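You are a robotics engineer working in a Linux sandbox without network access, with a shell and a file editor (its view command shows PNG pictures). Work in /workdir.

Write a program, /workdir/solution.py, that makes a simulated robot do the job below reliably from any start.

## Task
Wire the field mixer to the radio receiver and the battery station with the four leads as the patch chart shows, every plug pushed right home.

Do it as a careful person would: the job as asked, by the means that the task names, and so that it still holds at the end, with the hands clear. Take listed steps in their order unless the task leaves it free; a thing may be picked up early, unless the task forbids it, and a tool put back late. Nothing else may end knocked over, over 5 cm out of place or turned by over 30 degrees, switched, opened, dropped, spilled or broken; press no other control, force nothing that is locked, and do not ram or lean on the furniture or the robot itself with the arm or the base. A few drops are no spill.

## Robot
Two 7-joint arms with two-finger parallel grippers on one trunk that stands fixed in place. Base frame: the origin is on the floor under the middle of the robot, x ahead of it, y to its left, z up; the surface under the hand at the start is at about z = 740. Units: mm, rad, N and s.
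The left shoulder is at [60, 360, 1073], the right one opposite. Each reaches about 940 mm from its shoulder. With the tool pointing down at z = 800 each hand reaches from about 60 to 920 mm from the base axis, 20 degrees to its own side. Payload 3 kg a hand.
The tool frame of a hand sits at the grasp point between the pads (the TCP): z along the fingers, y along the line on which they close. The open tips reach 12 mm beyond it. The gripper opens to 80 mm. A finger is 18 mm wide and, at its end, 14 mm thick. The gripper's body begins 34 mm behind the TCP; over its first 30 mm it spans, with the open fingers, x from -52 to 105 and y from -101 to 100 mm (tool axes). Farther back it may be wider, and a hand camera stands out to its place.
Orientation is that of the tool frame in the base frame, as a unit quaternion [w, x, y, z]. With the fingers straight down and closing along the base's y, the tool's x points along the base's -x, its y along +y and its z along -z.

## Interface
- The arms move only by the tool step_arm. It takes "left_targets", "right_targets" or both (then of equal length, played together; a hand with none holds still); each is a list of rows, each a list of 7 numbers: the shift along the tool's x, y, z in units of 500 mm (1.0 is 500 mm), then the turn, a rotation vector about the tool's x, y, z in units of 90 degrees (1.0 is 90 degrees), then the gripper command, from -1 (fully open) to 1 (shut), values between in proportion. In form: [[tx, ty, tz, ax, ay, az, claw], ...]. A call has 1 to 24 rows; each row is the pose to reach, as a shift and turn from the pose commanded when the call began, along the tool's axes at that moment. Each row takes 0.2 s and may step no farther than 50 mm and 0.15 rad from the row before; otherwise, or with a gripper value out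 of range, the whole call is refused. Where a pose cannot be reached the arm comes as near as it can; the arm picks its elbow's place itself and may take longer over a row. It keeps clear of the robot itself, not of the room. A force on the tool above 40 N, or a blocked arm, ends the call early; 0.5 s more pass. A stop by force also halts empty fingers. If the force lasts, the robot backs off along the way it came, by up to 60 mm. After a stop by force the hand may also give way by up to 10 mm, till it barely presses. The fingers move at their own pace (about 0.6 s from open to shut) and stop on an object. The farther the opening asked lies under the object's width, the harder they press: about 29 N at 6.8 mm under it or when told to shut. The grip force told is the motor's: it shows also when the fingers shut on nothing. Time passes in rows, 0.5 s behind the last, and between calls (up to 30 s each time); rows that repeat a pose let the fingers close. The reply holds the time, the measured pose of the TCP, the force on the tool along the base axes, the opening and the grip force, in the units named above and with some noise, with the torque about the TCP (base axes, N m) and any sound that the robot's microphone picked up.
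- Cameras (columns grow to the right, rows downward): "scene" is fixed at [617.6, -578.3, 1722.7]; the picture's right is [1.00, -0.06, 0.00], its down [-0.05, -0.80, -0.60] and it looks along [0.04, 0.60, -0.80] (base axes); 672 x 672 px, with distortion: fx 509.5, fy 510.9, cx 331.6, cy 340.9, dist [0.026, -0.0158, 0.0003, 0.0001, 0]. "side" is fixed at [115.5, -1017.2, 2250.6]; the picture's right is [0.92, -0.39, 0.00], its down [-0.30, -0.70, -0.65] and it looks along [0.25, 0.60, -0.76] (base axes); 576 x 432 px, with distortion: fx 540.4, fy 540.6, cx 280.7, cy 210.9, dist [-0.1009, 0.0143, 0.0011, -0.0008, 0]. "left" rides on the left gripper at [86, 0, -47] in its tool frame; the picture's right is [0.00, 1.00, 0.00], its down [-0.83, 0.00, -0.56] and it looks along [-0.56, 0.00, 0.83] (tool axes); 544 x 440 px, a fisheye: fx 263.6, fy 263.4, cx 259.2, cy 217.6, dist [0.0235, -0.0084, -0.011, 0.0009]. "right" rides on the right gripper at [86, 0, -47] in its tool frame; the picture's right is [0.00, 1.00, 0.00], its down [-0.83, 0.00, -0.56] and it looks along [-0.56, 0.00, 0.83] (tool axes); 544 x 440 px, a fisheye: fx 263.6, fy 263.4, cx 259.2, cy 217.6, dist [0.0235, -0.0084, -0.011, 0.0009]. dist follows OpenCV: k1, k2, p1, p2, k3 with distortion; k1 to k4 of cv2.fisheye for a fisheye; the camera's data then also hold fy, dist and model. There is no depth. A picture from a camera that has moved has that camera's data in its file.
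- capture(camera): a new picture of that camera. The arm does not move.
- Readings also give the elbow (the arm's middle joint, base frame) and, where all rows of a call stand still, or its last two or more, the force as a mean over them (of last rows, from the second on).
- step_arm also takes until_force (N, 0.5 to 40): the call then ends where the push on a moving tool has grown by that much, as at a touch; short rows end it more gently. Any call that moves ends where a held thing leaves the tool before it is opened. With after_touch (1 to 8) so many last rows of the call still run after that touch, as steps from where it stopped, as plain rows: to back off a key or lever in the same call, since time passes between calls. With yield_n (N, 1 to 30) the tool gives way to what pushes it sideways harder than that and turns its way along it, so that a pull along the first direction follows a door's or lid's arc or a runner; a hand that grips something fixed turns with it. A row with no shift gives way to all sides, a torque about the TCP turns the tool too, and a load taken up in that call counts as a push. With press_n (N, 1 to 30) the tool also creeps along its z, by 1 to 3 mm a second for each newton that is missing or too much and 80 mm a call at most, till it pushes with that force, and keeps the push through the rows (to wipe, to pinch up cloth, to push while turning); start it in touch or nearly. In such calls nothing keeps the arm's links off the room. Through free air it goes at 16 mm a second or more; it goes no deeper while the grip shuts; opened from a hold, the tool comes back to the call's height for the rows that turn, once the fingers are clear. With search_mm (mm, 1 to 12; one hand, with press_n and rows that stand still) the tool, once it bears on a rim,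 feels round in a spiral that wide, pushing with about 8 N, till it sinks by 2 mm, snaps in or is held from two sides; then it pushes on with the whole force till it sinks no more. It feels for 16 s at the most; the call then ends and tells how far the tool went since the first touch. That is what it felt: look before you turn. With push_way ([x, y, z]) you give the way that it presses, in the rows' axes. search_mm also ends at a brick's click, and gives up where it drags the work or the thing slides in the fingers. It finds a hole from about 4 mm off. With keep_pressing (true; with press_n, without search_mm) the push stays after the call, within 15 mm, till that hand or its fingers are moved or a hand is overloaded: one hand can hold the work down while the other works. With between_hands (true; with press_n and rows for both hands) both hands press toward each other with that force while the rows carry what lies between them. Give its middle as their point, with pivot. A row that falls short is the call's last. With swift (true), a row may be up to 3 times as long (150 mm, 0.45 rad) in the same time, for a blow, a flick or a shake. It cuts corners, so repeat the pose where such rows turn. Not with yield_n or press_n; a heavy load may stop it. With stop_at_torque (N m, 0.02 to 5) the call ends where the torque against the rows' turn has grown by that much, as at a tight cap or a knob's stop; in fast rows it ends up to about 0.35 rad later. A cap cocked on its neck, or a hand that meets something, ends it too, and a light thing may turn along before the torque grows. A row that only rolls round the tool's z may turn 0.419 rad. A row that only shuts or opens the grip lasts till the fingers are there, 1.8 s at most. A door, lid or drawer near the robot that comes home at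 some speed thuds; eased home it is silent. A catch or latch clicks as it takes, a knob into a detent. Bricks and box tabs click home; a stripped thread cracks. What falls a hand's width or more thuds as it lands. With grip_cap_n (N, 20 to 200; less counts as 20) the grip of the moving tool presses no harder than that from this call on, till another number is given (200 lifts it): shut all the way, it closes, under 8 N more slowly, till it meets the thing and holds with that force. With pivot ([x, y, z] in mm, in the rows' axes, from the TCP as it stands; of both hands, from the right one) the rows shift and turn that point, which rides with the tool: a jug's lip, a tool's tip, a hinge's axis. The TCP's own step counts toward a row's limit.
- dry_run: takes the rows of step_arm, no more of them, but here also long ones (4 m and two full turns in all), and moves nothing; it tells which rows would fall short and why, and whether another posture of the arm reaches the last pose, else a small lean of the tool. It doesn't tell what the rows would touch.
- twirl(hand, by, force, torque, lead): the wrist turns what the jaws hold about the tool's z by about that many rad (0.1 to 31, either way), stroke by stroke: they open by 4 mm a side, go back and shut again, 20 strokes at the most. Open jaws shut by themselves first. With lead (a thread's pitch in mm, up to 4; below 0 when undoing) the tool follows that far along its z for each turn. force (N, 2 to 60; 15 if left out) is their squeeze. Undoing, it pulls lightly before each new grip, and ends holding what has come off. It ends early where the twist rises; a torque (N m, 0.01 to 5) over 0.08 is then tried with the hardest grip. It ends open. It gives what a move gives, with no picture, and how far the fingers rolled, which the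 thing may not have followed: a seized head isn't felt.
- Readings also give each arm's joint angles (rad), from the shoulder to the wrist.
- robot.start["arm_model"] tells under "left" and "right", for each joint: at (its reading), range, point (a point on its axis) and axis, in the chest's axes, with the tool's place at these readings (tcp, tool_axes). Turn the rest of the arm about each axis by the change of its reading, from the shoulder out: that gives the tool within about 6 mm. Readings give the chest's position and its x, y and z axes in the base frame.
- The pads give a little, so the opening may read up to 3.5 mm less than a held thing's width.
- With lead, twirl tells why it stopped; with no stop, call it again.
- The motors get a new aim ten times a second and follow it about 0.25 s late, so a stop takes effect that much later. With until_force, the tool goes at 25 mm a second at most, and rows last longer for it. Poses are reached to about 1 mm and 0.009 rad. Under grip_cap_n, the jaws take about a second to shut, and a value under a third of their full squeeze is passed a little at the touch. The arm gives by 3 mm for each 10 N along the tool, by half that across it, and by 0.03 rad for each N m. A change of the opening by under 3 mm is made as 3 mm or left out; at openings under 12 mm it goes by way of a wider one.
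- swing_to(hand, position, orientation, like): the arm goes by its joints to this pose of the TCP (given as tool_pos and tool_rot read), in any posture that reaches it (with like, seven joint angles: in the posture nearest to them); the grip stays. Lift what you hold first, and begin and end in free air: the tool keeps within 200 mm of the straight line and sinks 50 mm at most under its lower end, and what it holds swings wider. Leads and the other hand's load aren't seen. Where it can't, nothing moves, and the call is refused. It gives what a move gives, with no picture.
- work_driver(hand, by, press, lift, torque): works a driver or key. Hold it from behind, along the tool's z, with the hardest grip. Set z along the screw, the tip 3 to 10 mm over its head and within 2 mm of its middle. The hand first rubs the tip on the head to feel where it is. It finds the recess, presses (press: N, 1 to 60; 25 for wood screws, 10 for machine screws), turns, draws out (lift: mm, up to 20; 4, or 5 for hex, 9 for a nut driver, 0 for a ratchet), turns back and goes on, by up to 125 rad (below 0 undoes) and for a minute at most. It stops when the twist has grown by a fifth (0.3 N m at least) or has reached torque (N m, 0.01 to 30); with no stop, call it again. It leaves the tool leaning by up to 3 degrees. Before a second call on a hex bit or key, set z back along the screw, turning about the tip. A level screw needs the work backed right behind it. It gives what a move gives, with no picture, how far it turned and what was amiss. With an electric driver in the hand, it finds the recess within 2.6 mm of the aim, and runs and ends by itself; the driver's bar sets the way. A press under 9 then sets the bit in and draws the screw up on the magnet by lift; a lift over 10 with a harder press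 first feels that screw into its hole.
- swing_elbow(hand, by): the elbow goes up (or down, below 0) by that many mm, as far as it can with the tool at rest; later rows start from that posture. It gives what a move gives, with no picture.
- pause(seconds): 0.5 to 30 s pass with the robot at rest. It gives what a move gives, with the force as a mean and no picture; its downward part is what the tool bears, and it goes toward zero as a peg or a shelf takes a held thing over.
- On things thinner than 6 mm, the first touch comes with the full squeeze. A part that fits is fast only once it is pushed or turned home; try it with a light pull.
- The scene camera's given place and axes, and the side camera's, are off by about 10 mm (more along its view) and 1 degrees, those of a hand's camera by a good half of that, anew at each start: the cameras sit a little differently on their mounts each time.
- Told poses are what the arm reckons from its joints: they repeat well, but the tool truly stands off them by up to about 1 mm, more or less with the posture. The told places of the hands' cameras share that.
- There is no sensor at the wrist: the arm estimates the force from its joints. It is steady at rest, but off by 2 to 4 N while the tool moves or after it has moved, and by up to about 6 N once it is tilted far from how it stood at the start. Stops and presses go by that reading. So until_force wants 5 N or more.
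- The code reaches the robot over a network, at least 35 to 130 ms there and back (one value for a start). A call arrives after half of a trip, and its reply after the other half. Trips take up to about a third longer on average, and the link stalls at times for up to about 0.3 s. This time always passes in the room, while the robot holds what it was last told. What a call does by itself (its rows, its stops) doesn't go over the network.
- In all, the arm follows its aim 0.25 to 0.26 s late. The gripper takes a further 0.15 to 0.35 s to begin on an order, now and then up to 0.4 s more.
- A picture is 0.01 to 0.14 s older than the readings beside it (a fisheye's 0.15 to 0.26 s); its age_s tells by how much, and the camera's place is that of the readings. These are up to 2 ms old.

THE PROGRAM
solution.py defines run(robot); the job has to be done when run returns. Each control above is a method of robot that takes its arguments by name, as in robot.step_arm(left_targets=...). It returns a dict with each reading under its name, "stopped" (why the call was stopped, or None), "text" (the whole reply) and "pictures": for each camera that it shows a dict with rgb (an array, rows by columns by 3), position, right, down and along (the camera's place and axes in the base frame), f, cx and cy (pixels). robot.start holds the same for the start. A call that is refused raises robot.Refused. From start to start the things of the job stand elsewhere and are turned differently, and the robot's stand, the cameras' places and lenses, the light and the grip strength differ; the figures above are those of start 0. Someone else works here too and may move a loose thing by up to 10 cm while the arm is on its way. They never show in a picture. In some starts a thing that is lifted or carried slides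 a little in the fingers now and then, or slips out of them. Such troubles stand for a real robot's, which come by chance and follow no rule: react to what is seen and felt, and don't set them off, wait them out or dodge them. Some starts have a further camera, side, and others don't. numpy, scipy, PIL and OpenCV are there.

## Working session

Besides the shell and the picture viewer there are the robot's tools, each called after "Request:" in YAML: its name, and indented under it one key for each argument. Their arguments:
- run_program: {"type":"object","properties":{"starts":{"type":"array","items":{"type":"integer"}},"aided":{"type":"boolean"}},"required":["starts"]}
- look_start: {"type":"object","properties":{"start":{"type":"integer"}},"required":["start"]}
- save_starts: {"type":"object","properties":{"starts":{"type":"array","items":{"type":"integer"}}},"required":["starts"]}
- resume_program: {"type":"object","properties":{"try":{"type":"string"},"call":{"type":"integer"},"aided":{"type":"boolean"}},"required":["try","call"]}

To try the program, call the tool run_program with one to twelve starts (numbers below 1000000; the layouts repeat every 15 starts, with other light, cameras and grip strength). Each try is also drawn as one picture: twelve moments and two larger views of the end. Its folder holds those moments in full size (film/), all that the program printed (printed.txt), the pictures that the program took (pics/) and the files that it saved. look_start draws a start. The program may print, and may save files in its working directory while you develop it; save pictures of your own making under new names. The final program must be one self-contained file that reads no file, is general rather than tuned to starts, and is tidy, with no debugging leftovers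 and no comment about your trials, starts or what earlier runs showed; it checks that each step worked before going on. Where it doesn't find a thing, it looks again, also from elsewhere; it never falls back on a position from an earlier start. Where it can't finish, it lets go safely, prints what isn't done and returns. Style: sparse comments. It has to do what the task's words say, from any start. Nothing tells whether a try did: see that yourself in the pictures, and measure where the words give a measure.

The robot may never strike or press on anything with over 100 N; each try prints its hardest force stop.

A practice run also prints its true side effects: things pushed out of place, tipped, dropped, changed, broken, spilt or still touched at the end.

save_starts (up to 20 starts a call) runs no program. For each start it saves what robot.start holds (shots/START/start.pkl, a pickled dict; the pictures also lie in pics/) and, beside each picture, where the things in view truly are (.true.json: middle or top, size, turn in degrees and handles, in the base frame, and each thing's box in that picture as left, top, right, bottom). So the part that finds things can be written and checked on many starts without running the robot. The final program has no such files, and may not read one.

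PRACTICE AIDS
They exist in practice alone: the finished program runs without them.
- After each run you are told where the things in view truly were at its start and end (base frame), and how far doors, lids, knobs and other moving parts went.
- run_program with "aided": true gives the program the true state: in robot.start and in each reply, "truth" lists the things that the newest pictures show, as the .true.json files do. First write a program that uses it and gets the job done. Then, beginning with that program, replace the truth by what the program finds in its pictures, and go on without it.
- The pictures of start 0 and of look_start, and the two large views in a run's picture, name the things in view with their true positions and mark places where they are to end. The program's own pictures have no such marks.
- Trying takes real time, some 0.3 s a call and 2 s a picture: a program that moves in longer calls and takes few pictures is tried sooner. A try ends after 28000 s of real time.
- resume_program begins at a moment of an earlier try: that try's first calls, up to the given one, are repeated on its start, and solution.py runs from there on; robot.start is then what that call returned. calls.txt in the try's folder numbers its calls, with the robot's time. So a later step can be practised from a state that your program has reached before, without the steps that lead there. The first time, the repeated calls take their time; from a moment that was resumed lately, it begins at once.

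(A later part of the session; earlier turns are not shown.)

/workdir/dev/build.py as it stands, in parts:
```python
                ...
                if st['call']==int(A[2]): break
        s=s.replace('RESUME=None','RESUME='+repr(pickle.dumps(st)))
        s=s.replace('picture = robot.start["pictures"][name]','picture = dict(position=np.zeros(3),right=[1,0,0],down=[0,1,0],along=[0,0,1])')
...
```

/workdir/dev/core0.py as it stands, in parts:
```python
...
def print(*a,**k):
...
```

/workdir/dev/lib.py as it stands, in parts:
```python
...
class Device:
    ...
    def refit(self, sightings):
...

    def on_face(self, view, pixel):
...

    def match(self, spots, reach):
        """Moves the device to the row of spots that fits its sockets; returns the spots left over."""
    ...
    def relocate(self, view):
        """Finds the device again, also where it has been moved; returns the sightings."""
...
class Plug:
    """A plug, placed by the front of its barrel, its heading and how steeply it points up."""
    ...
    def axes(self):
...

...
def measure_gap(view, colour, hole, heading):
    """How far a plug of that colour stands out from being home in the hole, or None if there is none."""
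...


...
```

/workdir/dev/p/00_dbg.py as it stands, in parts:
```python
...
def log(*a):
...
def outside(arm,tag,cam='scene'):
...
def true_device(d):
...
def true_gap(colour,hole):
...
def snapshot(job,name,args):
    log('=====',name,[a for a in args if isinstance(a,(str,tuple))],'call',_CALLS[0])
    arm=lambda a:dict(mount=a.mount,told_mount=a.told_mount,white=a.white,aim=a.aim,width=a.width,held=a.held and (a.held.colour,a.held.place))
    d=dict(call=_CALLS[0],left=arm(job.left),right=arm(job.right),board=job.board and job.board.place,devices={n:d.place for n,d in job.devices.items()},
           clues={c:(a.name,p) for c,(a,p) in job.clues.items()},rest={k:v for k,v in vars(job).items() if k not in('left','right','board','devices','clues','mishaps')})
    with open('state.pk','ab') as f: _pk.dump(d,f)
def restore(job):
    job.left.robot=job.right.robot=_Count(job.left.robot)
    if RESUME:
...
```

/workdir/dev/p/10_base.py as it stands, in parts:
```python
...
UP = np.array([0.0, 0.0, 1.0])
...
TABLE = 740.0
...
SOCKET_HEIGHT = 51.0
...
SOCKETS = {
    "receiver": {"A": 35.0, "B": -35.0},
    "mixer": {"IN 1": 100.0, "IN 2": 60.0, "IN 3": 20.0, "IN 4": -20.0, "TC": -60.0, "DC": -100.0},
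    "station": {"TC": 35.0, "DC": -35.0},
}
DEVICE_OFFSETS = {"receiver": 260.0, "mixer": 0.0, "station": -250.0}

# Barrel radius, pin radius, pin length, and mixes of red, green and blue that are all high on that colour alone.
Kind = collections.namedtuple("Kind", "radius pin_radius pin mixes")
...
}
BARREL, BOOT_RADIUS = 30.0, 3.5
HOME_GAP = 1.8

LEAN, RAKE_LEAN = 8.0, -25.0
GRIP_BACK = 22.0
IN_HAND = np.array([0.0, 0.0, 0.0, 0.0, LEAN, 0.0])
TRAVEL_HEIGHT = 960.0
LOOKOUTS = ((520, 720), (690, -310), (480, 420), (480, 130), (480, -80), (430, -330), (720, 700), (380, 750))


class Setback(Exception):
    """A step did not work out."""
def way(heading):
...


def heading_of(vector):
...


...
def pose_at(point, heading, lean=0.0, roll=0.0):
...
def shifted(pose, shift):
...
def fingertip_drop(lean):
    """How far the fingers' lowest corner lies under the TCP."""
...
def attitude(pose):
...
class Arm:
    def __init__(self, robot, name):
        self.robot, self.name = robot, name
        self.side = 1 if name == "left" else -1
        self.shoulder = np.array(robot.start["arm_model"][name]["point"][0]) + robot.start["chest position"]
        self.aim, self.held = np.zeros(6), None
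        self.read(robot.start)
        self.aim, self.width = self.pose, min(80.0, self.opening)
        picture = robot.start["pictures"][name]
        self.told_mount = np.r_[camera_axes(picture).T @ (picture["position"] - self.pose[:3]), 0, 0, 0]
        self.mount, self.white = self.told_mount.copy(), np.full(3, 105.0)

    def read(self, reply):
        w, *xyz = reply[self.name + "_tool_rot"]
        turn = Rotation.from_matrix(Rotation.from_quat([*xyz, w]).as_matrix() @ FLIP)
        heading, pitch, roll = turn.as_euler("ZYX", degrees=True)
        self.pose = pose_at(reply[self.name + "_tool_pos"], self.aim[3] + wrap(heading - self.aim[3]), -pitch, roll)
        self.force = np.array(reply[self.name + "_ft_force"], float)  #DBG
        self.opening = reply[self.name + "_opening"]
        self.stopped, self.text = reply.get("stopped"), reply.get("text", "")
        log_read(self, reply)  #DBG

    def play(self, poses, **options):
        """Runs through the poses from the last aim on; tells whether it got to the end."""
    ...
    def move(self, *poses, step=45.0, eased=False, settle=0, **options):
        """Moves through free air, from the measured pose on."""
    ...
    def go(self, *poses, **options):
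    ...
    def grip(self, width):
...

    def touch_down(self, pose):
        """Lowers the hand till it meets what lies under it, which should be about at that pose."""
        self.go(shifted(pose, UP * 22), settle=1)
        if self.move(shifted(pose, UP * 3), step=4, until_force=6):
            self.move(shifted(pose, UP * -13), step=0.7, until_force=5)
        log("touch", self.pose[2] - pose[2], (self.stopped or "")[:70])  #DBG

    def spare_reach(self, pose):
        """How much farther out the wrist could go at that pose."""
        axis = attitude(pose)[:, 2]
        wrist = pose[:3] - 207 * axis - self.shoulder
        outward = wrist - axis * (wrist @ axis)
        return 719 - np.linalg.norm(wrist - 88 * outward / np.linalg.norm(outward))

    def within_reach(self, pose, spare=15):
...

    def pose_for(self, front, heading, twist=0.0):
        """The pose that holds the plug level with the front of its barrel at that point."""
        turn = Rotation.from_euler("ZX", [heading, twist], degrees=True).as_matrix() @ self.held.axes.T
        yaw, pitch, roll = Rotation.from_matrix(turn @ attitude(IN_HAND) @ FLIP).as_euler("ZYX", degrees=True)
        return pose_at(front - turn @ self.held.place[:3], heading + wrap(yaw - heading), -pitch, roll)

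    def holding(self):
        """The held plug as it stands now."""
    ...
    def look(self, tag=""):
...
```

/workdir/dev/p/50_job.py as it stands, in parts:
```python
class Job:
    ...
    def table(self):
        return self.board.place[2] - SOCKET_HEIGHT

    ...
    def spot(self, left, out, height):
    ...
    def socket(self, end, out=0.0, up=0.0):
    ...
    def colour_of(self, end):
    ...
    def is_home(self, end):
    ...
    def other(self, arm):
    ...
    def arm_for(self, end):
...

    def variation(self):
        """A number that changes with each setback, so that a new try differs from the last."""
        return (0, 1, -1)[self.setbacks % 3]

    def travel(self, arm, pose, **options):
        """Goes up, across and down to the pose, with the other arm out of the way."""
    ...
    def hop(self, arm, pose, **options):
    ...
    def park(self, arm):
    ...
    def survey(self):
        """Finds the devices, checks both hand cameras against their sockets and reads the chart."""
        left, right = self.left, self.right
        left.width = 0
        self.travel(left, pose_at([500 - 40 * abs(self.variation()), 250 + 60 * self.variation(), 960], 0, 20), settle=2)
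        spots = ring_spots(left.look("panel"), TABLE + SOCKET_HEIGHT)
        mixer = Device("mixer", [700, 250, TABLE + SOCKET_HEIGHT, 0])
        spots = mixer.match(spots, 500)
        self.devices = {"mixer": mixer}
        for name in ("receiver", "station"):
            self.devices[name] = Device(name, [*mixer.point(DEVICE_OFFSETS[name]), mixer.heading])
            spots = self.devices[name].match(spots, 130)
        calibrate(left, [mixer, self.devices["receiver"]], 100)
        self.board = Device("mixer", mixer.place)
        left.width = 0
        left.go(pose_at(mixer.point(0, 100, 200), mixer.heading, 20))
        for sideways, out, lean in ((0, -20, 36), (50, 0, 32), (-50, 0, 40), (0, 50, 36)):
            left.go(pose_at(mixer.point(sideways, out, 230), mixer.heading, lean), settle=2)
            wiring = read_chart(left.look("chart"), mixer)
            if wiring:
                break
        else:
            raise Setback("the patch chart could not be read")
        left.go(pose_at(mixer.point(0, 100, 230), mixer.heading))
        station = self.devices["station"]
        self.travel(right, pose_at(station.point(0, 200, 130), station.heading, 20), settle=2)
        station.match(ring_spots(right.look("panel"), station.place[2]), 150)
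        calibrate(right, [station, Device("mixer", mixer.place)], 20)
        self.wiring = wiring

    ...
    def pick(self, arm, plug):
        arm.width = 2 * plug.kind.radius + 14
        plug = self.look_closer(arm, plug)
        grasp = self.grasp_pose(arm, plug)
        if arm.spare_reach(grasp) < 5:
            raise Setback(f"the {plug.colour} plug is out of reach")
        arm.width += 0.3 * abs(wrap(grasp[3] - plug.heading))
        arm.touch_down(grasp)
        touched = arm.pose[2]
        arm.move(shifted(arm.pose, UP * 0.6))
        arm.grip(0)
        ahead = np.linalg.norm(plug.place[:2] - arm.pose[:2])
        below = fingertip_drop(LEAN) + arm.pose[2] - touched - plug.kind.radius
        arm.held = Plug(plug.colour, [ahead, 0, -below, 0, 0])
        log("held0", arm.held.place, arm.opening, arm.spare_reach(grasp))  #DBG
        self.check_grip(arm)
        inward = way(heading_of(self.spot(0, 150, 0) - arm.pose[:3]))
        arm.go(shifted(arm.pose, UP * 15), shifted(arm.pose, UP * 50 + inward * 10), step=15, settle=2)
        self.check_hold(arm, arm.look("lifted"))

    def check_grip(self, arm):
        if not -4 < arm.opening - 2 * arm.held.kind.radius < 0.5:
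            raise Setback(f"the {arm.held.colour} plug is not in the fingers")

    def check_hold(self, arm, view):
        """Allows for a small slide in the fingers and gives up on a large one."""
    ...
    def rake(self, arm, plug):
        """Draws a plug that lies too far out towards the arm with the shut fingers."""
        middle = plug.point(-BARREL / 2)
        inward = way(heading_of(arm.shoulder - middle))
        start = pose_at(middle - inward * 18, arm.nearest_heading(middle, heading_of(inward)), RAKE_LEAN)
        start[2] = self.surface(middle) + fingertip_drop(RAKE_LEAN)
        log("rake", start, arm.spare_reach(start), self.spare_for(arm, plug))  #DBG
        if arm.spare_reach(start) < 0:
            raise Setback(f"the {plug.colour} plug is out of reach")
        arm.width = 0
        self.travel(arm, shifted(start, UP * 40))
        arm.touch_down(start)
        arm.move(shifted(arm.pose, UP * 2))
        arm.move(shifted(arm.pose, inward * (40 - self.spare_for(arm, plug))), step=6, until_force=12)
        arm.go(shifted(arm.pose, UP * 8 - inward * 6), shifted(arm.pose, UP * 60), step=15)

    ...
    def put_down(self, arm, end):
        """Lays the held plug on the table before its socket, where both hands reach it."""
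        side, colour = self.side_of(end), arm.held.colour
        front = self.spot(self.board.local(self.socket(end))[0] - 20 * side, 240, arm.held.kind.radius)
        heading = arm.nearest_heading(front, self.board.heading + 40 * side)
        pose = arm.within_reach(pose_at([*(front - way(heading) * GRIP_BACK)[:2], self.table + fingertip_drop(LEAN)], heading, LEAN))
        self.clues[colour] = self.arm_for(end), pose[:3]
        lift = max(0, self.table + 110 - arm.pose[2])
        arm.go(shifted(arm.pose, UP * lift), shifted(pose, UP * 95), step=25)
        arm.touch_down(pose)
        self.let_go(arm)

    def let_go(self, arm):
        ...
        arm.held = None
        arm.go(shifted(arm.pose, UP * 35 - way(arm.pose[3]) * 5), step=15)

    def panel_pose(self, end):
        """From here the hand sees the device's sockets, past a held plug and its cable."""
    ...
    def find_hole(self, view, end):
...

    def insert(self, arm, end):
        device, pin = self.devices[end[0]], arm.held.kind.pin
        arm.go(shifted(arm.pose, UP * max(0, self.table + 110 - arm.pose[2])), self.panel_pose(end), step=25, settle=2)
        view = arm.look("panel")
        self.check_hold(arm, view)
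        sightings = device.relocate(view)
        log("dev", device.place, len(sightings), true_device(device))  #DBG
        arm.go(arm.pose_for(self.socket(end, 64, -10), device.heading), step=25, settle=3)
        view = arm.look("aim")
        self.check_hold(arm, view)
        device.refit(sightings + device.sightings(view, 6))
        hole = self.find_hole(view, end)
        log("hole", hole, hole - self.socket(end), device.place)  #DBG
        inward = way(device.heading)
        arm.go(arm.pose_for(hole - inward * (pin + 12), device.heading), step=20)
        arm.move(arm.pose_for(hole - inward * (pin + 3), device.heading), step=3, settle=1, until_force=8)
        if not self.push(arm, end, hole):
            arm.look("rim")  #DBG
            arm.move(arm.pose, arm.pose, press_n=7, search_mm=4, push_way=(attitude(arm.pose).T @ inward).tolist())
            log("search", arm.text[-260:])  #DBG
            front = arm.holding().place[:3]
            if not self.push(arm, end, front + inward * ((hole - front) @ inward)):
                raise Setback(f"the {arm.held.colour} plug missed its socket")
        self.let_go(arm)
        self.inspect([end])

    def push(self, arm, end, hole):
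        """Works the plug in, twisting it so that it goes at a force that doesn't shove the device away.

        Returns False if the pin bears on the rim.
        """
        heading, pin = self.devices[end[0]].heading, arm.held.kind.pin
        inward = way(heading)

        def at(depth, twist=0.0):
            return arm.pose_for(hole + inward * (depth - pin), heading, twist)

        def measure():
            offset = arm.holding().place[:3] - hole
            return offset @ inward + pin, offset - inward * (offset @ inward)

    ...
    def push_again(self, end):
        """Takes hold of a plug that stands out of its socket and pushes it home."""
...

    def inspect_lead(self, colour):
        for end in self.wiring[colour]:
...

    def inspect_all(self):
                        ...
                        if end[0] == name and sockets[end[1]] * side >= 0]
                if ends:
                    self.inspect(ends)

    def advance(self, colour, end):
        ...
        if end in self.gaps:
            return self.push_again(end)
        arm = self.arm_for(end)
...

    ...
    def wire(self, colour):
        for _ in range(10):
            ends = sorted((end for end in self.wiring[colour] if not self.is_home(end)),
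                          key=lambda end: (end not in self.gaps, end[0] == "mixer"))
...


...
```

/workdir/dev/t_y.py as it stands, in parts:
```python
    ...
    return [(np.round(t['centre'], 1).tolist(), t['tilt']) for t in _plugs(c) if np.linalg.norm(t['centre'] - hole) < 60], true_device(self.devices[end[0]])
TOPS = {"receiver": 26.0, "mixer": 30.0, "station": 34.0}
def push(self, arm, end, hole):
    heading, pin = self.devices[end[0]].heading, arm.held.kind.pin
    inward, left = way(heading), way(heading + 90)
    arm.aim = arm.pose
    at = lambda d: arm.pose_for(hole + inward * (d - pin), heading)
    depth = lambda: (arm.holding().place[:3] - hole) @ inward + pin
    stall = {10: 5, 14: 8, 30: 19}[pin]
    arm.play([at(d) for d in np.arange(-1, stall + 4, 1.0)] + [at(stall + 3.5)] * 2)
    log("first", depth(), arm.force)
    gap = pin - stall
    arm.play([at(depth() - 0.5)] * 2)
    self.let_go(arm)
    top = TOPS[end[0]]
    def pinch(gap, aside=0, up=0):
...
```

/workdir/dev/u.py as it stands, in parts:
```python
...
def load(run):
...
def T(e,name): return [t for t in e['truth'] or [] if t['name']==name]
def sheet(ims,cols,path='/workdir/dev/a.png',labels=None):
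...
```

View /workdir/dev/a.png

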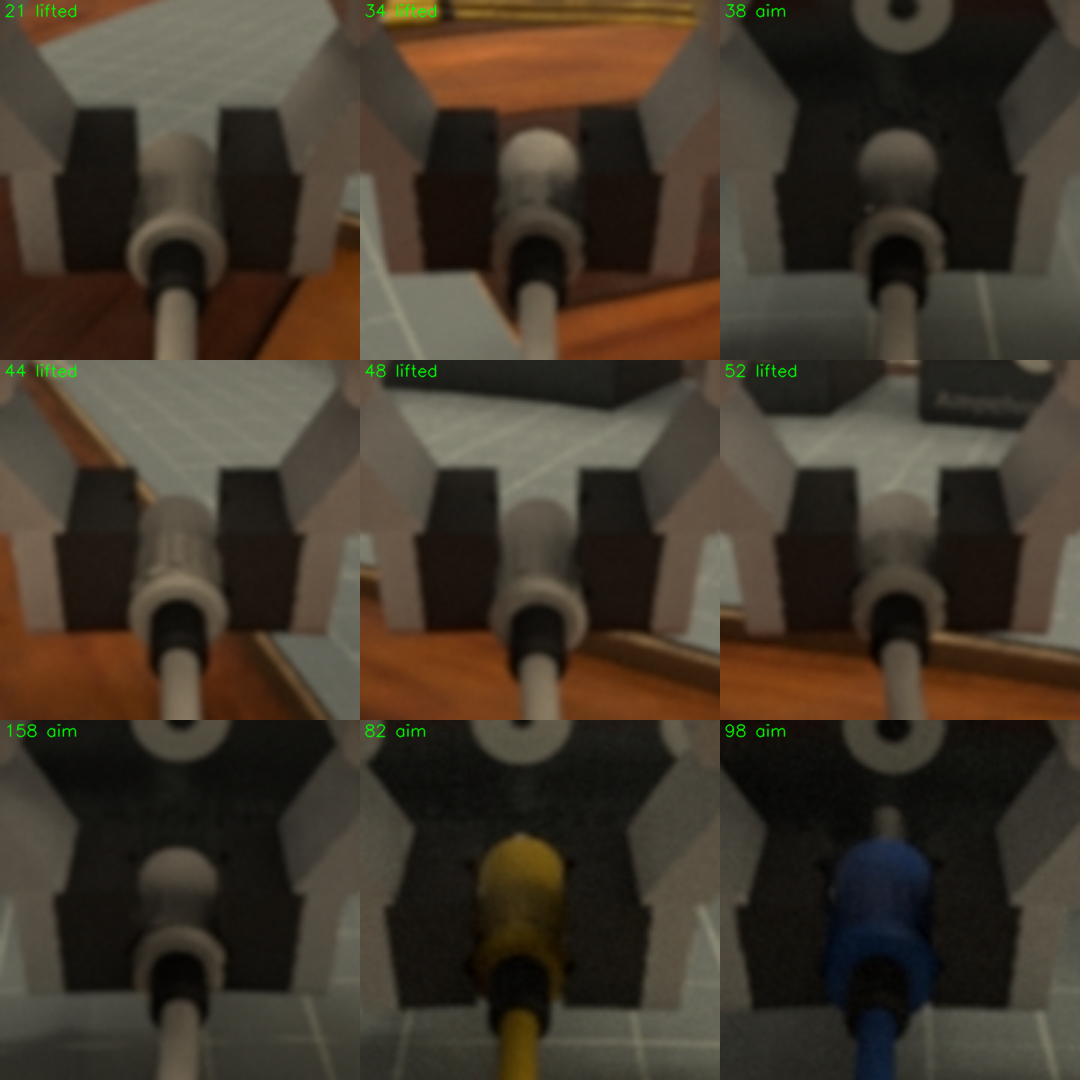

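```bash
cd /workdir/dev; cp -r p old/p_ctx4; python - <<'EOF'
import re
def sub(path, old, new):
    s=open(path).read(); assert s.count(old)==1,(path,old,s.count(old)); open(path,'w').write(s.replace(old,new))
def cut(path, a, b, new):
    s=open(path).read(); i=s.index(a); j=s.index(b,i); open(path,'w').write(s[:i]+new+s[j:])
B,J='p/10_base.py','p/50_job.py'
cut(B,'# Barrel radius, pin radius','BARREL, BOOT_RADIUS','''TOPS = {"receiver": 26.0, "mixer": 30.0, "station": 34.0}
# How far from the socket, and at what outward lean, the second hand presses on a device's top.
HOLDS = {"mixer": (135.0, 28.0), "station": (107.0, 42.0)}

# Stall is how far a plug stands out where it meets the socket's spring. Mixes are weights of red,
# green and blue that are all high on that colour alone.
Kind = collections.namedtuple("Kind", "radius pin_radius pin stall mixes")
KINDS = {
    "red": Kind(7.0, 3.2, 30.0, 11.5, ((1.7, -4.25, 2.55), (1.9, -1.9, 0.0))),
    "blue": Kind(7.0, 3.2, 30.0, 11.5, ((0.0, -2.2, 2.2), (-1.8, 0.0, 1.8))),
    "yellow": Kind(6.0, 1.75, 14.0, 6.0, ((-0.8, 1.7, -0.9), (0.0, 1.0, -1.0))),
    "white": Kind(6.0, 2.75, 10.0, 5.0, ((0.0, 0.0, 0.6), (0.6, 0.0, 0.0))),
}
''')
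sub(B,'''DEVICE_OFFSETS = {"receiver": 260.0, "mixer": 0.0, "station": -250.0}

''','''DEVICE_OFFSETS = {"receiver": 260.0, "mixer": 0.0, "station": -250.0}
''')
sub(B,'HOME_GAP = 1.8\n','''HOME_GAP = 1.8
# A light push doesn't shove a free device; a firm one, in N, overcomes any socket's spring.
LIGHT_PUSH, FIRM_PUSH = 10.5, 24.0
''')
sub(B,'TRAVEL_HEIGHT = 960.0\n','TRAVEL_HEIGHT = 960.0\nTIME_LIMIT = 2700.0\n')
sub(B,'''        self.force = np.array(reply[self.name + "_ft_force"], float)  #DBG
        self.opening = reply[self.name + "_opening"]
''','''        self.force = np.array(reply[self.name + "_ft_force"], float)
        self.opening, self.time = reply[self.name + "_opening"], reply["t"]
''')
sub(B,'self.aim, self.held = np.zeros(6), None','self.aim, self.held, self.tare = np.zeros(6), None, np.zeros(3)')
cut(B,'    def touch_down(','    def spare_reach(','''    def lower(self, pose):
        """Comes down to the pose along the fingers' last stretch, feeling for anything in the way."""
        self.go(shifted(pose, UP * 22), settle=1)
        if not any(self.move(shifted(pose, UP * 2), step=4, until_force=8) for _ in range(2)):
            raise Setback(f"something is under the {self.name} hand's fingers")
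        self.move(pose, settle=2)
        log("lower", self.pose - pose, self.force, (self.stopped or "")[:70])  #DBG

    def back_off(self, distance):
        """Draws the fingers back along their length."""
        self.go(shifted(self.pose, -distance * attitude(self.pose)[:, 2]), step=15)

''')
sub(J,'        return self.board.place[2] - SOCKET_HEIGHT','        return self.board.place[2] - SOCKET_HEIGHT if self.board else TABLE')
sub(J,'''    def variation(self):''','''    def pusher(self, end):
        """The arm that leaves room for the other to hold the device down."""
        return self.right if end[0] != "receiver" and SOCKETS[end[0]][end[1]] < -30 else self.left

    def variation(self):''')
sub(J,'''            spots = self.devices[name].match(spots, 130)
''','''        self.devices["receiver"].match(spots, 130)
''')
cut(J,'        arm.touch_down(grasp)','    def check_grip(','''        arm.lower(shifted(grasp, UP * 0.3))
        arm.grip(0)
        ahead = np.linalg.norm(plug.place[:2] - arm.pose[:2])
        below = arm.pose[2] - grasp[2] + fingertip_drop(LEAN) - plug.kind.radius
        arm.held = Plug(plug.colour, [ahead, 0, -below, 0, 0])
        log("held0", arm.held.place, arm.opening, arm.spare_reach(grasp))  #DBG
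        self.check_grip(arm)
        inward = way(heading_of(self.spot(0, 150, 0) - arm.pose[:3]))
        arm.go(shifted(arm.pose, UP * 15), shifted(arm.pose, UP * 50 + inward * 10), step=15)
        self.check_grip(arm)

''')
sub(J,'''        arm.touch_down(start)
        arm.move(shifted(arm.pose, UP * 2))
''','''        arm.lower(shifted(start, UP * 2))
''')
sub(J,'''        arm.touch_down(pose)
        self.let_go(arm)''','''        arm.lower(shifted(pose, UP * 2))
        self.let_go(arm)''')
sub(J,'''        arm.go(shifted(arm.pose, UP * 35 - way(arm.pose[3]) * 5), step=15)''','''        arm.back_off(35)''')
cut(J,'    def insert(','    def inspect_lead(','''    def insert(self, arm, end):
        device, pin = self.devices[end[0]], arm.held.kind.pin
        arm.go(shifted(arm.pose, UP * max(0, self.table + 110 - arm.pose[2])), self.panel_pose(end), step=25, settle=2)
        self.check_grip(arm)
        sightings = device.relocate(arm.look("panel"))
        log("dev", device.place, len(sightings), true_device(device))  #DBG
        arm.go(arm.pose_for(self.socket(end, 64, -10), device.heading), step=25, settle=3)
        view = arm.look("aim")
        self.check_hold(arm, view)
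        device.refit(sightings + device.sightings(view, 6))
        hole = self.find_hole(view, end)
        log("hole", hole, hole - self.socket(end), device.place)  #DBG
        hole = hole + MISAIM.pop(end, 0)  #DBG
        inward = way(device.heading)
        arm.go(arm.pose_for(hole - inward * (pin + 12), device.heading), step=20)
        arm.go(arm.pose_for(hole - inward * (pin + 4), device.heading), step=3, settle=2)
        arm.tare = arm.force
        if self.push(arm, end, hole, LIGHT_PUSH) > pin - 2.5:
            arm.look("rim")  #DBG
            arm.move(arm.pose, arm.pose, press_n=7, search_mm=4, push_way=(attitude(arm.pose).T @ inward).tolist())
            log("search", arm.text[-300:])  #DBG
            if self.push(arm, end, hole, LIGHT_PUSH) > pin - 2.5:
                raise Setback(f"the {arm.held.colour} plug missed its socket")
        self.gaps[end], self.snaps[end] = arm.held.kind.stall, 0
        self.drive(arm, end, hole)

    def push(self, arm, end, hole, limit):
        """Pushes the held plug straight in till the force reaches the limit; tells how far it then stands out."""
        inward, stall = way(self.devices[end[0]].heading), arm.held.kind.stall

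        def gap():
            return (hole - arm.holding().place[:3]) @ inward

        def lead():
            return (arm.aim - arm.pose)[:3] @ inward

        goal, force = stall if limit < FIRM_PUSH and gap() > stall - 3 else 0, 0
        while force < limit and gap() - lead() > goal - 2 - limit / 3 and lead() < 12:
            arm.play([shifted(arm.aim, inward * np.clip((limit - force) / 4, 1, 2.5))] * 3)
            self.check_grip(arm)
            force = (arm.tare - arm.force) @ inward
            log("push", gap(), lead(), force, arm.force, "snap" in arm.text, (arm.stopped or "")[:60])  #DBG
            if arm.stopped:
                break
            if "snap" in arm.text:
                self.snaps[end] += 1
                goal, force, limit = 0, 0, LIGHT_PUSH + 2
        reached = gap()
        arm.play([shifted(arm.aim, -inward * lead())] * 2)
        return reached

    def drive(self, arm, end, hole):
        """Pushes the gripped plug as far home as the device can be kept still for, and lets go."""
        if end[1] in ("TC", "DC") and arm is self.pusher(end):
            holder = self.other(arm)
            try:
                self.hold_down(holder, end)
                self.push(arm, end, hole, FIRM_PUSH)
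            finally:
                holder.move(shifted(holder.pose, UP * 60 + way(holder.pose[3]) * 50), step=15)
                self.park(holder)
        elif end[0] == "mixer" and abs(SOCKETS["mixer"][end[1]]) < 30:
            self.push(arm, end, hole, FIRM_PUSH)
        self.let_go(arm)

    def hold_down(self, arm, end):
        """Presses the shut fingers on the front of the device's top, beside the hand that pushes."""
        device, (apart, lean) = self.devices[end[0]], HOLDS[end[0]]
        heading = device.heading + 90 * arm.side
        point = device.point(SOCKETS[end[0]][end[1]] + apart * arm.side, -12, TOPS[end[0]] + fingertip_drop(lean))
        pose = pose_at(point, heading, -lean)
        arm.width = 0
        self.hop(arm, shifted(pose, UP * 60 + way(heading) * 50))
        arm.go(shifted(pose, UP * 3), step=15, settle=2)
        rest = arm.force[2]
        arm.play([arm.aim] * 10, press_n=24, keep_pressing=True, push_way=(attitude(arm.aim).T @ -UP).tolist())
        log("hold", arm.pose - pose, arm.force, arm.spare_reach(pose)); outside(arm, "hold")  #DBG
        if arm.force[2] - rest < 10 or abs(arm.pose[2] - pose[2]) > 8:
            raise Setback(f"the {device.name} could not be held down")

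    def take_hold(self, arm, end):
        """Grips a plug that stands out of its socket, leaning the hand as far as the reach asks."""
        front, heading = self.socket(end, self.gaps[end]), self.devices[end[0]].heading
        for share in np.linspace(0, 1, 9):
            held = Plug(self.colour_of(end), [0, 0, -4, 0, -24 * share])
            held.place[:3] = held.point(GRIP_BACK + 3 * share)
            grasp = arm.pose_for(front, heading, -28 * share * arm.side, held)
            if arm.spare_reach(grasp) > 16:
                break
        arm.width = 26
        arm.go(shifted(grasp, -30 * attitude(grasp)[:, 2]), step=20, settle=1)
        arm.go(grasp, step=6, settle=2)
        log("regrip", share, arm.spare_reach(grasp), arm.pose - grasp, arm.force)  #DBG
        arm.tare = arm.force
        arm.grip(0)
        arm.held = held
        self.check_grip(arm)
        arm.play([pose_at(arm.pose[:3], *arm.aim[3:])] * 2)
        arm.look("regrip")  #DBG

    def pinch(self, arm, end):
        """Works a jack past the spring with one finger behind its barrel, while the other holds the device's top."""
        device, gap = self.devices[end[0]], self.gaps[end]
        beside = way(device.heading + 90) * (12.0 + 0.7 * self.variation())

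        def pose(out, aside=0.0, up=0.0):
            rear = self.socket(end, out + BARREL, -2.5)
            span = self.socket(end, -16, TOPS[end[0]]) - rear
            arm.width = np.linalg.norm(span)
            middle = rear + span / 2 + beside * (1 + aside / 12) + UP * up
            level = pose_at(middle, device.heading - 90, 0, np.degrees(np.arcsin(span[2] / arm.width)))
            return shifted(level, -12 * attitude(level)[:, 2])

        arm.go(pose(gap + 4, 4, 45), step=25)
        arm.go(pose(gap + 4, 4, 3), step=10, settle=1)
        arm.go(pose(gap + 4, 0, 3), settle=2)
        for out in gap + np.arange(4, -11, -3.6):
            arm.play([pose(out, 0, -7)] * 4)
            self.snaps[end] += "snap" in arm.text
            arm.look("pinch"); log("pinch", out, arm.opening - arm.width, arm.force, (arm.pose - arm.aim)[:3], true_gap(self.colour_of(end), self.socket(end)), true_device(device))  #DBG
        arm.play([pose(gap, 1, 0)] * 3)
        arm.go(pose(gap, 3, 4), pose(gap, 3, 50), step=10)

    def push_home(self, end):
        """Looks at a plug in its socket and, if it stands out, takes it a step further."""
        arm = self.pusher(end)
        self.inspect([end], arm)
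        if end not in self.gaps or self.is_home(end):
            return
        if end[1] not in ("TC", "DC") and -3.2 < self.gaps[end] - KINDS[self.colour_of(end)].stall < 3.5:
            return self.pinch(arm, end)
        self.take_hold(arm, end)
        if end[1] not in ("TC", "DC"):
            self.push(arm, end, self.socket(end), LIGHT_PUSH + 1)
        self.drive(arm, end, self.socket(end))

    def inspect(self, ends, arm=None):
        """Measures how far the plugs stand out of these neighbouring sockets."""
        arm, device = arm or self.arm_for(ends[0]), self.devices[ends[0][0]]
        left = np.mean([SOCKETS[name][socket] for name, socket in ends])
        for attempt, sideways in enumerate((0, 20, -20)):
            if attempt:
                self.travel(arm, arm.within_reach(self.panel_pose(ends[0])), settle=2)
                device.relocate(arm.look("panel"))
            pose = arm.within_reach(pose_at(device.point(left + sideways, 35, 75), device.heading, 18))
            arm.width = 26
            if np.linalg.norm(arm.pose[:3] - pose[:3]) < 70:
                arm.go(pose, settle=3)
            else:
                self.travel(arm, pose, settle=3)
            view = arm.look("check")
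            sightings = device.sightings(view, 14)
            if len(sightings) < 2:
                continue
            device.refit(sightings)
            holes = {u: device.on_face(view, pixel) for _, u, pixel in sightings}
            gaps = {end: measure_gap(view, self.colour_of(end), holes.get(SOCKETS[end[0]][end[1]], self.socket(end)),
                                     device.heading) for end in ends}
            log("dev", device.place, len(sightings), true_device(device))  #DBG
            if None not in gaps.values() or attempt:
                self.gaps = {end: gap for end, gap in {**self.gaps, **gaps}.items() if gap is not None}
                return
        raise Setback(f"the {device.name}'s sockets are not in sight")

''')
sub(J,'return self.push_again(end)','return self.push_home(end)')
sub(J,'''        for _ in range(10):
            ends''','''        for _ in range(16):
            ends''')
sub(J,'''            if ends:
                self.attempt(self.advance''','''            if ends and max(self.left.time, self.right.time) < TIME_LIMIT:
                self.attempt(self.advance''')
sub(B,'''    def pose_for(self, front, heading, twist=0.0):
        """The pose that holds the plug level with the front of its barrel at that point."""
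        turn = Rotation.from_euler("ZX", [heading, twist], degrees=True).as_matrix() @ self.held.axes.T''','''    def pose_for(self, front, heading, twist=0.0, held=None):
        """The pose that holds the plug level with the front of its barrel at that point."""
        held = held or self.held
        turn = Rotation.from_euler("ZX", [heading, twist], degrees=True).as_matrix() @ held.axes.T''')
sub(B,'front - turn @ self.held.place[:3]','front - turn @ held.place[:3]')
D='p/00_dbg.py'
sub(D,'RESUME=None','MISAIM={}; CAP=dict(setbacks=5,time=1300)\nRESUME=None')
sub(D,'''    with open('state.pk','ab') as f: _pk.dump(d,f)
''','''    with open('state.pk','ab') as f: _pk.dump(d,f)
    if job.setbacks>=CAP['setbacks'] or max(job.left.time,job.right.time)>CAP['time']: print('debug cap'); raise SystemExit
''')
EOF
grep -n touch_down p/*.py; python build.py debug 14:31 41
```

```text
(no output)
```

Request:
resume_program:
  try: "runs/014_start31"
  call: 41
  aided: true

```text
start 31: the program ran to its end; ended at 526 s after 271 calls; force stops 1, the hardest at 40 N; side effects: none; picture: runs/027_start31/film.png
truly, at the start (base frame, mm): red lead middle [669.0, 849.0, 743.0]; red plug middle [667.0, 717.0, 747.0], turned 4.0 degrees; red plug middle [708.0, 722.0, 747.0], turned 8.0 degrees; blue lead middle [572.0, 807.0, 743.0]; blue plug middle [581.0, 667.0, 747.0], turned 4.0 degrees; blue plug middle [628.0, 695.0, 747.0], turned 7.0 degrees; yellow lead middle [882.0, -381.0, 743.0]; yellow plug middle [896.0, -257.0, 746.0], turned 165.0 degrees; yellow plug middle [936.0, -268.0, 746.0], turned 165.0 degrees; white lead middle [790.0, -412.0, 743.0]; white plug middle [724.0, -308.0, 746.0], turned -157.0 degrees; white plug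 middle [763.0, -292.0, 746.0], turned -157.0 degrees
truly, at the end (base frame, mm): red lead middle [669.0, 849.0, 743.0]; red plug middle [667.0, 717.0, 747.0], turned 4.0 degrees; red plug middle [708.0, 722.0, 747.0], turned 8.0 degrees; blue lead middle [572.0, 807.0, 743.0]; blue plug middle [581.0, 667.0, 747.0], turned 4.0 degrees; blue plug middle [628.0, 695.0, 747.0], turned 7.0 degrees; yellow lead middle [882.0, -381.0, 743.0]; yellow plug middle [896.0, -257.0, 746.0], turned 165.0 degrees; yellow plug middle [936.0, -268.0, 746.0], turned 165.0 degrees; white lead middle [620.0, 27.0, 770.0]; white plug middle [712.0, -76.0, 790.0], turned 57.0 degrees; white plug middle [737.0, 103.0, 775.0], turned 96.0 degrees; radio receiver middle [802.0, 459.0, 826.0], turned -93.0 degrees
Setback: the station could not be held down.
Setback: the white plug is no longer there.
Setback: no loose white plug is in sight.
Setback: no loose white plug is in sight.
Setback: the white plug is no longer there.
debug cap
```

```bash
cd /workdir/runs; grep "^#" 027_start31/dbg.txt | grep -v "# pic\|# plugs\|# dev\|# closer\|# laid" | cut -c1-150 | head -230
```

```text
# ===== advance ['white', ('station', 'DC')] call 41
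# lower [ 0.21  0.15  2.03 -0.24  0.12 -0.35] [0.4 1.5 3.9] 
# held0 [22.17  0.   -9.46  0.    0.  ] 10.60 119.82
# held [22.16  1.25 -8.49  0.3   2.41] share 0.88 rise 1.39 tilt 1.41 10.60 [(array([-0.39, -0.36,  0.4 ]), 90)]
# hole [725.49 -76.9  791.31] [0.01 0.2  0.03] [727.54 -42.17 791.27  -3.37]
# push 12.13 0.68 -0.82 [ 1.1  0.7 -0.4] False 
# push 10.22 1.24 -0.54 [ 0.8  0.3 -1.3] False 
# push 7.92 1.43 2.58 [-2.4 -0.9 -1.9] False 
# push 6.86 2.32 5.60 [-5.5 -2.2 -1.7] False 
# push 5.64 2.33 7.02 [-6.9 -1.8 -1.7] False 
# push 5.14 2.83 8.80 [-8.7 -2.1 -1. ] False 
# push 4.96 3.63 9.69 [-9.6 -2.3 -0.8] False 
# push 4.56 4.23 11.51 [-11.4  -1.9  -0.5] False 
# hold [ 0.25  1.1  -2.11  0.09 -0.02  0.04] [2.  2.1 1.1] 82.05
# SETBACK the station could not be held down
# ===== advance ['white', ('station', 'DC')] call 80
# gap white 6.45 share 0.68 true [7.1]
# regrip 0.00 127.37 [-0.07 -0.2   0.22  0.01  0.15 -0.01] [ 1.6 -0.3 -0.2]
# hold [-0.07  0.85 -2.32 -0.47  0.16 -0.07] [-8.3  5.1 24.4] 82.60
# push 6.27 2.29 5.68 [-4.1 -0.6 -0.4] False 
# push 5.36 3.88 10.60 [-9.1 -1.8  0.4] False 
# push 1.36 2.37 8.24 [-6.7 -1.1 -0.6] True 
# push 0.26 3.77 12.61 [-11.1  -1.6   0.6] False 
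# ===== advance ['white', ('station', 'DC')] call 100
# gap white 1.26 share 0.97 true [1.1]
# ===== advance ['white', ('mixer', 'DC')] call 102
# lower [-0.42  0.31  0.53  0.31  0.05 -0.  ] [0.8 1.6 0. ] 
# held0 [21.74  0.   -7.86  0.    0.  ] 10.60 295.16
# held [21.73  0.49 -6.42 -0.06  2.04] share 0.88 rise 1.79 tilt 1.04 10.60 [(array([0.7 , 0.31, 0.3 ]), 90)]
# hole [734.61 106.86 790.76] [0.   0.08 0.11] [739.29 206.67 790.65  -2.69]
# push 11.81 0.31 -0.56 [ 0.2  0.8 -1.5] False 
# push 9.91 0.92 1.02 [-1.3  2.4  1.3] False 
# push 8.21 1.58 3.69 [-4.   1.8  1.1] False 
# push 6.71 1.79 6.25 [-6.5  3.2  3.2] False 
# push 6.62 2.74 6.75 [-7.   3.3  1.8] False 
# push 6.24 3.35 9.46 [-9.7  3.4  3. ] False 
# push 5.84 3.95 11.26 [-11.5   3.6   3.5] False 
# ===== advance ['white', ('mixer', 'DC')] call 128
# gap white 5.85 share 0.65 true [7.8]
# regrip 0.00 21.85 [ 0.11  0.55  0.33  0.06  0.03 -0.04] [ 0.6  0.3 -0.2]
# hold [ 0.17  0.77  2.41 -0.07  0.18  0.12] [-9.5  2.7 25.3] 104.23
# push 5.87 2.59 8.25 [-7.9 -4.5 -0.4] False 
# push 5.78 5.00 15.50 [-15.3  -7.5   1.4] False 
# push 5.40 6.73 18.81 [-18.6  -7.2   2.2] False 
# push 4.09 6.73 22.20 [-22.1  -9.3   2.3] False 
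# push 3.09 6.72 22.00 [-21.9  -9.4   1.8] False 
# push 2.11 6.73 23.37 [-23.3  -9.9   1.6] False 
# push 1.09 6.72 24.16 [-24.1 -10.    1.3] False 
# ===== advance ['white', ('mixer', 'DC')] call 152
# gap white 6.63 share 0.65 true [8.6]
# regrip 0.00 20.17 [-0.5   0.21  1.02  0.   -0.08  0.02] [ 0.3  0.8 -0.2]
# hold [-0.31  0.48  2.6   0.18  0.34 -0.1 ] [-8.5  2.8 23.7] 103.87
# push 6.60 2.60 7.01 [-6.9 -4.7 -0.3] False 
# push 6.21 4.71 14.13 [-14.1  -7.   -0.5] False 
# push 5.61 6.57 20.72 [-20.8  -9.9   0.6] False 
# push 3.42 5.37 18.77 [-18.8  -8.5  -0.4] False 
# push 2.11 5.37 19.92 [-20.   -9.9   0.4] False 
# push 2.01 6.29 19.43 [-19.5  -9.8   0.1] False 
# push 0.61 6.03 19.73 [-19.8  -9.6  -0.1] False 
# push -0.29 6.20 19.13 [-19.2  -9.6  -0.1] False 
# push -1.58 6.13 19.93 [-20.   -9.6  -0.1] False 
# push -2.68 6.03 20.92 [-21.  -10.1  -0.1] False 
# push -4.58 5.14 17.77 [-17.8  -8.7  -2.3] False 
# push -6.19 5.09 18.84 [-18.9  -9.5  -0.9] False 
# ===== advance ['white', ('mixer', 'DC')] call 180
# gap white 6.81 share 0.65 true [8.6]
# regrip 0.12 27.64 [ 1.   -0.68  0.52 -0.03  0.05  0.09] [ 0.9 -0.4 -0.8]
# hold [-0.32  0.54  2.49  0.07  0.   -0.22] [-7.9  0.9 24.5] 104.87
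# push 5.94 2.61 10.42 [-9.5 -1.8 -0.9] False 
# push 5.15 4.31 17.07 [-16.1  -4.4   0.5] False 
# push 4.76 5.64 20.48 [-19.5  -5.    1.4] False 
# push 3.36 5.24 12.66 [-11.8   1.8  -1.5] False 
# push 0.67 5.05 21.73 [-20.7  -7.7   1.7] False 
# push -0.53 4.85 22.76 [-21.7  -9.2   3.2] False 
# push -2.03 4.35 16.42 [-15.5  -1.6  -0.8] False 
# push -4.04 4.24 12.96 [-12.1   1.4  -0.9] False 
# push -6.63 4.14 15.72 [-14.8  -1.6  -0.4] False 
# ===== advance ['white', ('mixer', 'DC')] call 205
# gap white 12.19 share 0.41 true [9.7]
# gap white -0.94 share 0.12 true [9.9]
# ===== advance ['white', ('mixer', 'DC')] call 211
# SETBACK the white plug is no longer there
# ===== advance ['white', ('mixer', 'DC')] call 239
# gap white 1.45 share 0.38 true [7.5]
# gap white -1.03 share 0.15 true [7.2]
# gap white 0.97 share 0.94 true [0.9]
# SETBACK no loose white plug is in sight
# ===== advance ['white', ('mixer', 'DC')] call 269
# gap white 11.07 share 0.44 true [7.3]
# gap white 0.61 share 0.91 true [0.7]
# SETBACK no loose white plug is in sight
# ===== advance ['white', ('mixer', 'DC')] call 296
# gap white 7.00 share 0.41 true [9.7]
# gap white 1.69 share 0.15 true [9.3]
# ===== advance ['white', ('mixer', 'DC')] call 302
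# SETBACK the white plug is no longer there
# ===== advance ['white', ('mixer', 'DC')] call 312
```

```bash
cd /workdir/dev; grep -n "# pic" ../runs/027_start31/dbg.txt | head -40 | awk '{printf "%s:%s:%s ", $3,$4,$5}'; echo; grep -B6 -A1 "^# hold" ../runs/027_start31/dbg.txt | head -12 | cut -c1-260; grep -A3 -B3 "^# lower" ../runs/027_start31/dbg.txt | head -8 | cut -c1-200;  grep "^# dev" ../runs/027_start31/dbg.txt | head -12
```

```text
0:find:white 1:above:right 2:hang:scene 3:laid:scene 4:panel:right 5:aim:right 6:hold:scene 7:setback:scene 8:check:right 9:regrip:right 10:hold:scene 11:check:right 12:find:white 13:above:left 14:panel:left 15:aim:left 16:check:right 17:regrip:right 18:hold:scene 19:check:right 20:regrip:right 21:hold:scene 22:check:right 23:regrip:right 24:hold:scene 25:check:right 26:panel:right 27:check:right 28:find:white 29:find:white 30:find:white 31:find:white 32:find:white 33:find:white 34:find:white 35:find:white 36:find:white 37:above:left 38:setback:scene 39:find:white 
t 108.3 r [698.8  -76.   800.4   -3.34   7.8    0.11] e[-4.27 -0.41 -0.37] F[-11.4  -1.9  -0.5] op 10.6 
# push 4.56 4.23 11.51 [-11.4  -1.9  -0.5] False 
t 109.2 r [698.5  -76.1  800.4   -3.35   8.03   0.23] e[-0.34 -0.76 -0.37] F[-0.8  0.2 -3.9] op 10.6 
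t 113.8 l [747.1   78.8  900.1   86.61 -42.05   0.  ] e[ 0.42 -0.11 -0.11] F[0.3 1.2 1.4] op 0.0 
t 116.0 l [743.8   29.8  842.1   86.61 -42.05   0.  ] e[ 0.05  0.8  -1.11] F[0.2 1.7 0. ] op 0.0 
t 117.0 l [744.    30.1  838.1   86.72 -42.02   0.04] e[ 0.25  1.1  -5.11] F[2.  2.1 1.1] op 0.0 ['stops so far: 1, the hardest at 40 N', 'stopped in row 3 (left hand): the force on the tool passed its limit at 40 N (the readings are from after the ']
# hold [ 0.25  1.1  -2.11  0.09 -0.02  0.04] [2.  2.1 1.1] 82.05
# pic 6 hold scene
--
t 132.7 r [697.6  -75.8  795.5   -3.22   8.03  -0.  ] e[-0.07 -0.7   0.22] F[ 1.1 -1.5 -0.3] op 10.6 ['stops so far: 1, the hardest at 40 N']
t 133.6 r [697.6  -75.8  795.5   -3.22   8.03  -0.  ] e[0. 0. 0.] F[ 1.4 -0.8 -0.2] op 10.6 ['stops so far: 1, the hardest at 40 N']
# pic 9 regrip right
t 69.2 r [ 725.2  -314.    775.3   112.06    8.24    0.3 ] e[-0.29 -0.15  0.23] F[ 0.1  0.7 -1. ] op 26.0 
t 71.0 r [ 725.4  -313.4   755.3   112.65    7.86   -0.  ] e[-0.09  0.45  0.23] F[1.  0.5 0.4] op 26.0 
t 72.1 r [ 725.7  -313.7   755.1   112.1     8.12   -0.35] e[0.21 0.15 2.03] F[0.4 1.5 3.9] op 26.0 
# lower [ 0.21  0.15  2.03 -0.24  0.12 -0.35] [0.4 1.5 3.9] 
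t 73.3 r [ 725.8  -313.9   755.1   112.      7.95   -0.31] e[ 0.31 -0.05  2.03] F[-0.1 -0.4  4.1] op 10.6 
# held0 [22.17  0.   -9.46  0.    0.  ] 10.60 119.82
t 74.7 r [ 723.1  -305.2   802.7   112.1     8.12   -0.35] e[-0.19 -0.98 -2.4 ] F[ 0.7  0.  -1. ] op 10.6 
--
# dev [727.48 -42.47 791.27  -3.22] 2 [[726.9, -43.4, -3.0]]
# dev [727.98 -41.69 791.28  -3.12] 2 [[726.9, -43.4, -3.0]]
# dev [728.02 -41.59 791.27  -3.16] 2 [[726.9, -43.4, -3.0]]
# dev [739.26 206.47 790.64  -2.75] 5 [[739.8, 206.5, -3.0]]
# dev [741.72 209.36 790.67  -2.82] 5 [[739.8, 206.5, -3.0]]
# dev [744.02 209.05 790.68  -1.96] 5 [[741.7, 206.7, -2.0]]
# dev [749.76 208.84 790.69   1.05] 5 [[747.7, 206.2, 1.0]]
# dev [754.86 206.3  790.7    3.86] 4 [[752.8, 203.6, 4.0]]
# dev [754.78 207.22 790.73   4.01] 6 [[752.8, 203.6, 4.0]]
# dev [752.34 203.71 790.73   4.12] 5 [[752.8, 203.6, 4.0]]
# dev [752.07 203.55 790.73   4.12] 6 [[752.8, 203.6, 4.0]]
# dev [729.82 -40.78 791.27  -3.15] 2 [[728.9, -42.4, -3.0]]
```

```bash
cd /workdir/dev; cat > x.py <<'EOF'
from u import *
L=load('27')
ids=[8,9,11,15,16,17,19,20,22,23,25,27]
def c(i):
    im=L[i]['pic']['rgb'][::-1,::-1]
    return cv2.resize(im[60:300,165:405] if L[i]['tag']=='check' else im[30:200,200:370],(340,340),interpolation=cv2.INTER_CUBIC)*1.3
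sheet([c(i) for i in ids],4,labels=[f"{i} {L[i]['tag']}" for i in ids])
for i in ids: print(i,[(t['centre'],t['tilt']) for t in T(L[i],'white plug')])
EOF
python x.py
```

```text
8 [([704.0, -75.0, 790.0], 93), ([487.0, 135.0, 746.0], 90)]
9 [([704.0, -77.0, 790.0], 93), ([487.0, 135.0, 746.0], 90)]
11 [([710.0, -77.0, 790.0], 93), ([488.0, 135.0, 746.0], 90)]
15 [([710.0, -77.0, 790.0], 93), ([656.0, 110.0, 780.0], 90)]
16 [([710.0, -77.0, 790.0], 93), ([714.0, 107.0, 789.0], 94)]
17 [([710.0, -77.0, 790.0], 93), ([714.0, 108.0, 788.0], 96)]
19 [([711.0, -77.0, 790.0], 92), ([717.0, 107.0, 789.0], 95)]
20 [([711.0, -77.0, 790.0], 92), ([717.0, 107.0, 789.0], 96)]
22 [([711.0, -77.0, 790.0], 92), ([728.0, 106.0, 789.0], 96)]
23 [([711.0, -77.0, 790.0], 92), ([728.0, 106.0, 788.0], 96)]
25 [([712.0, -76.0, 790.0], 92), ([737.0, 103.0, 775.0], 112)]
27 [([712.0, -76.0, 790.0], 92), ([737.0, 103.0, 775.0], 112)]
```

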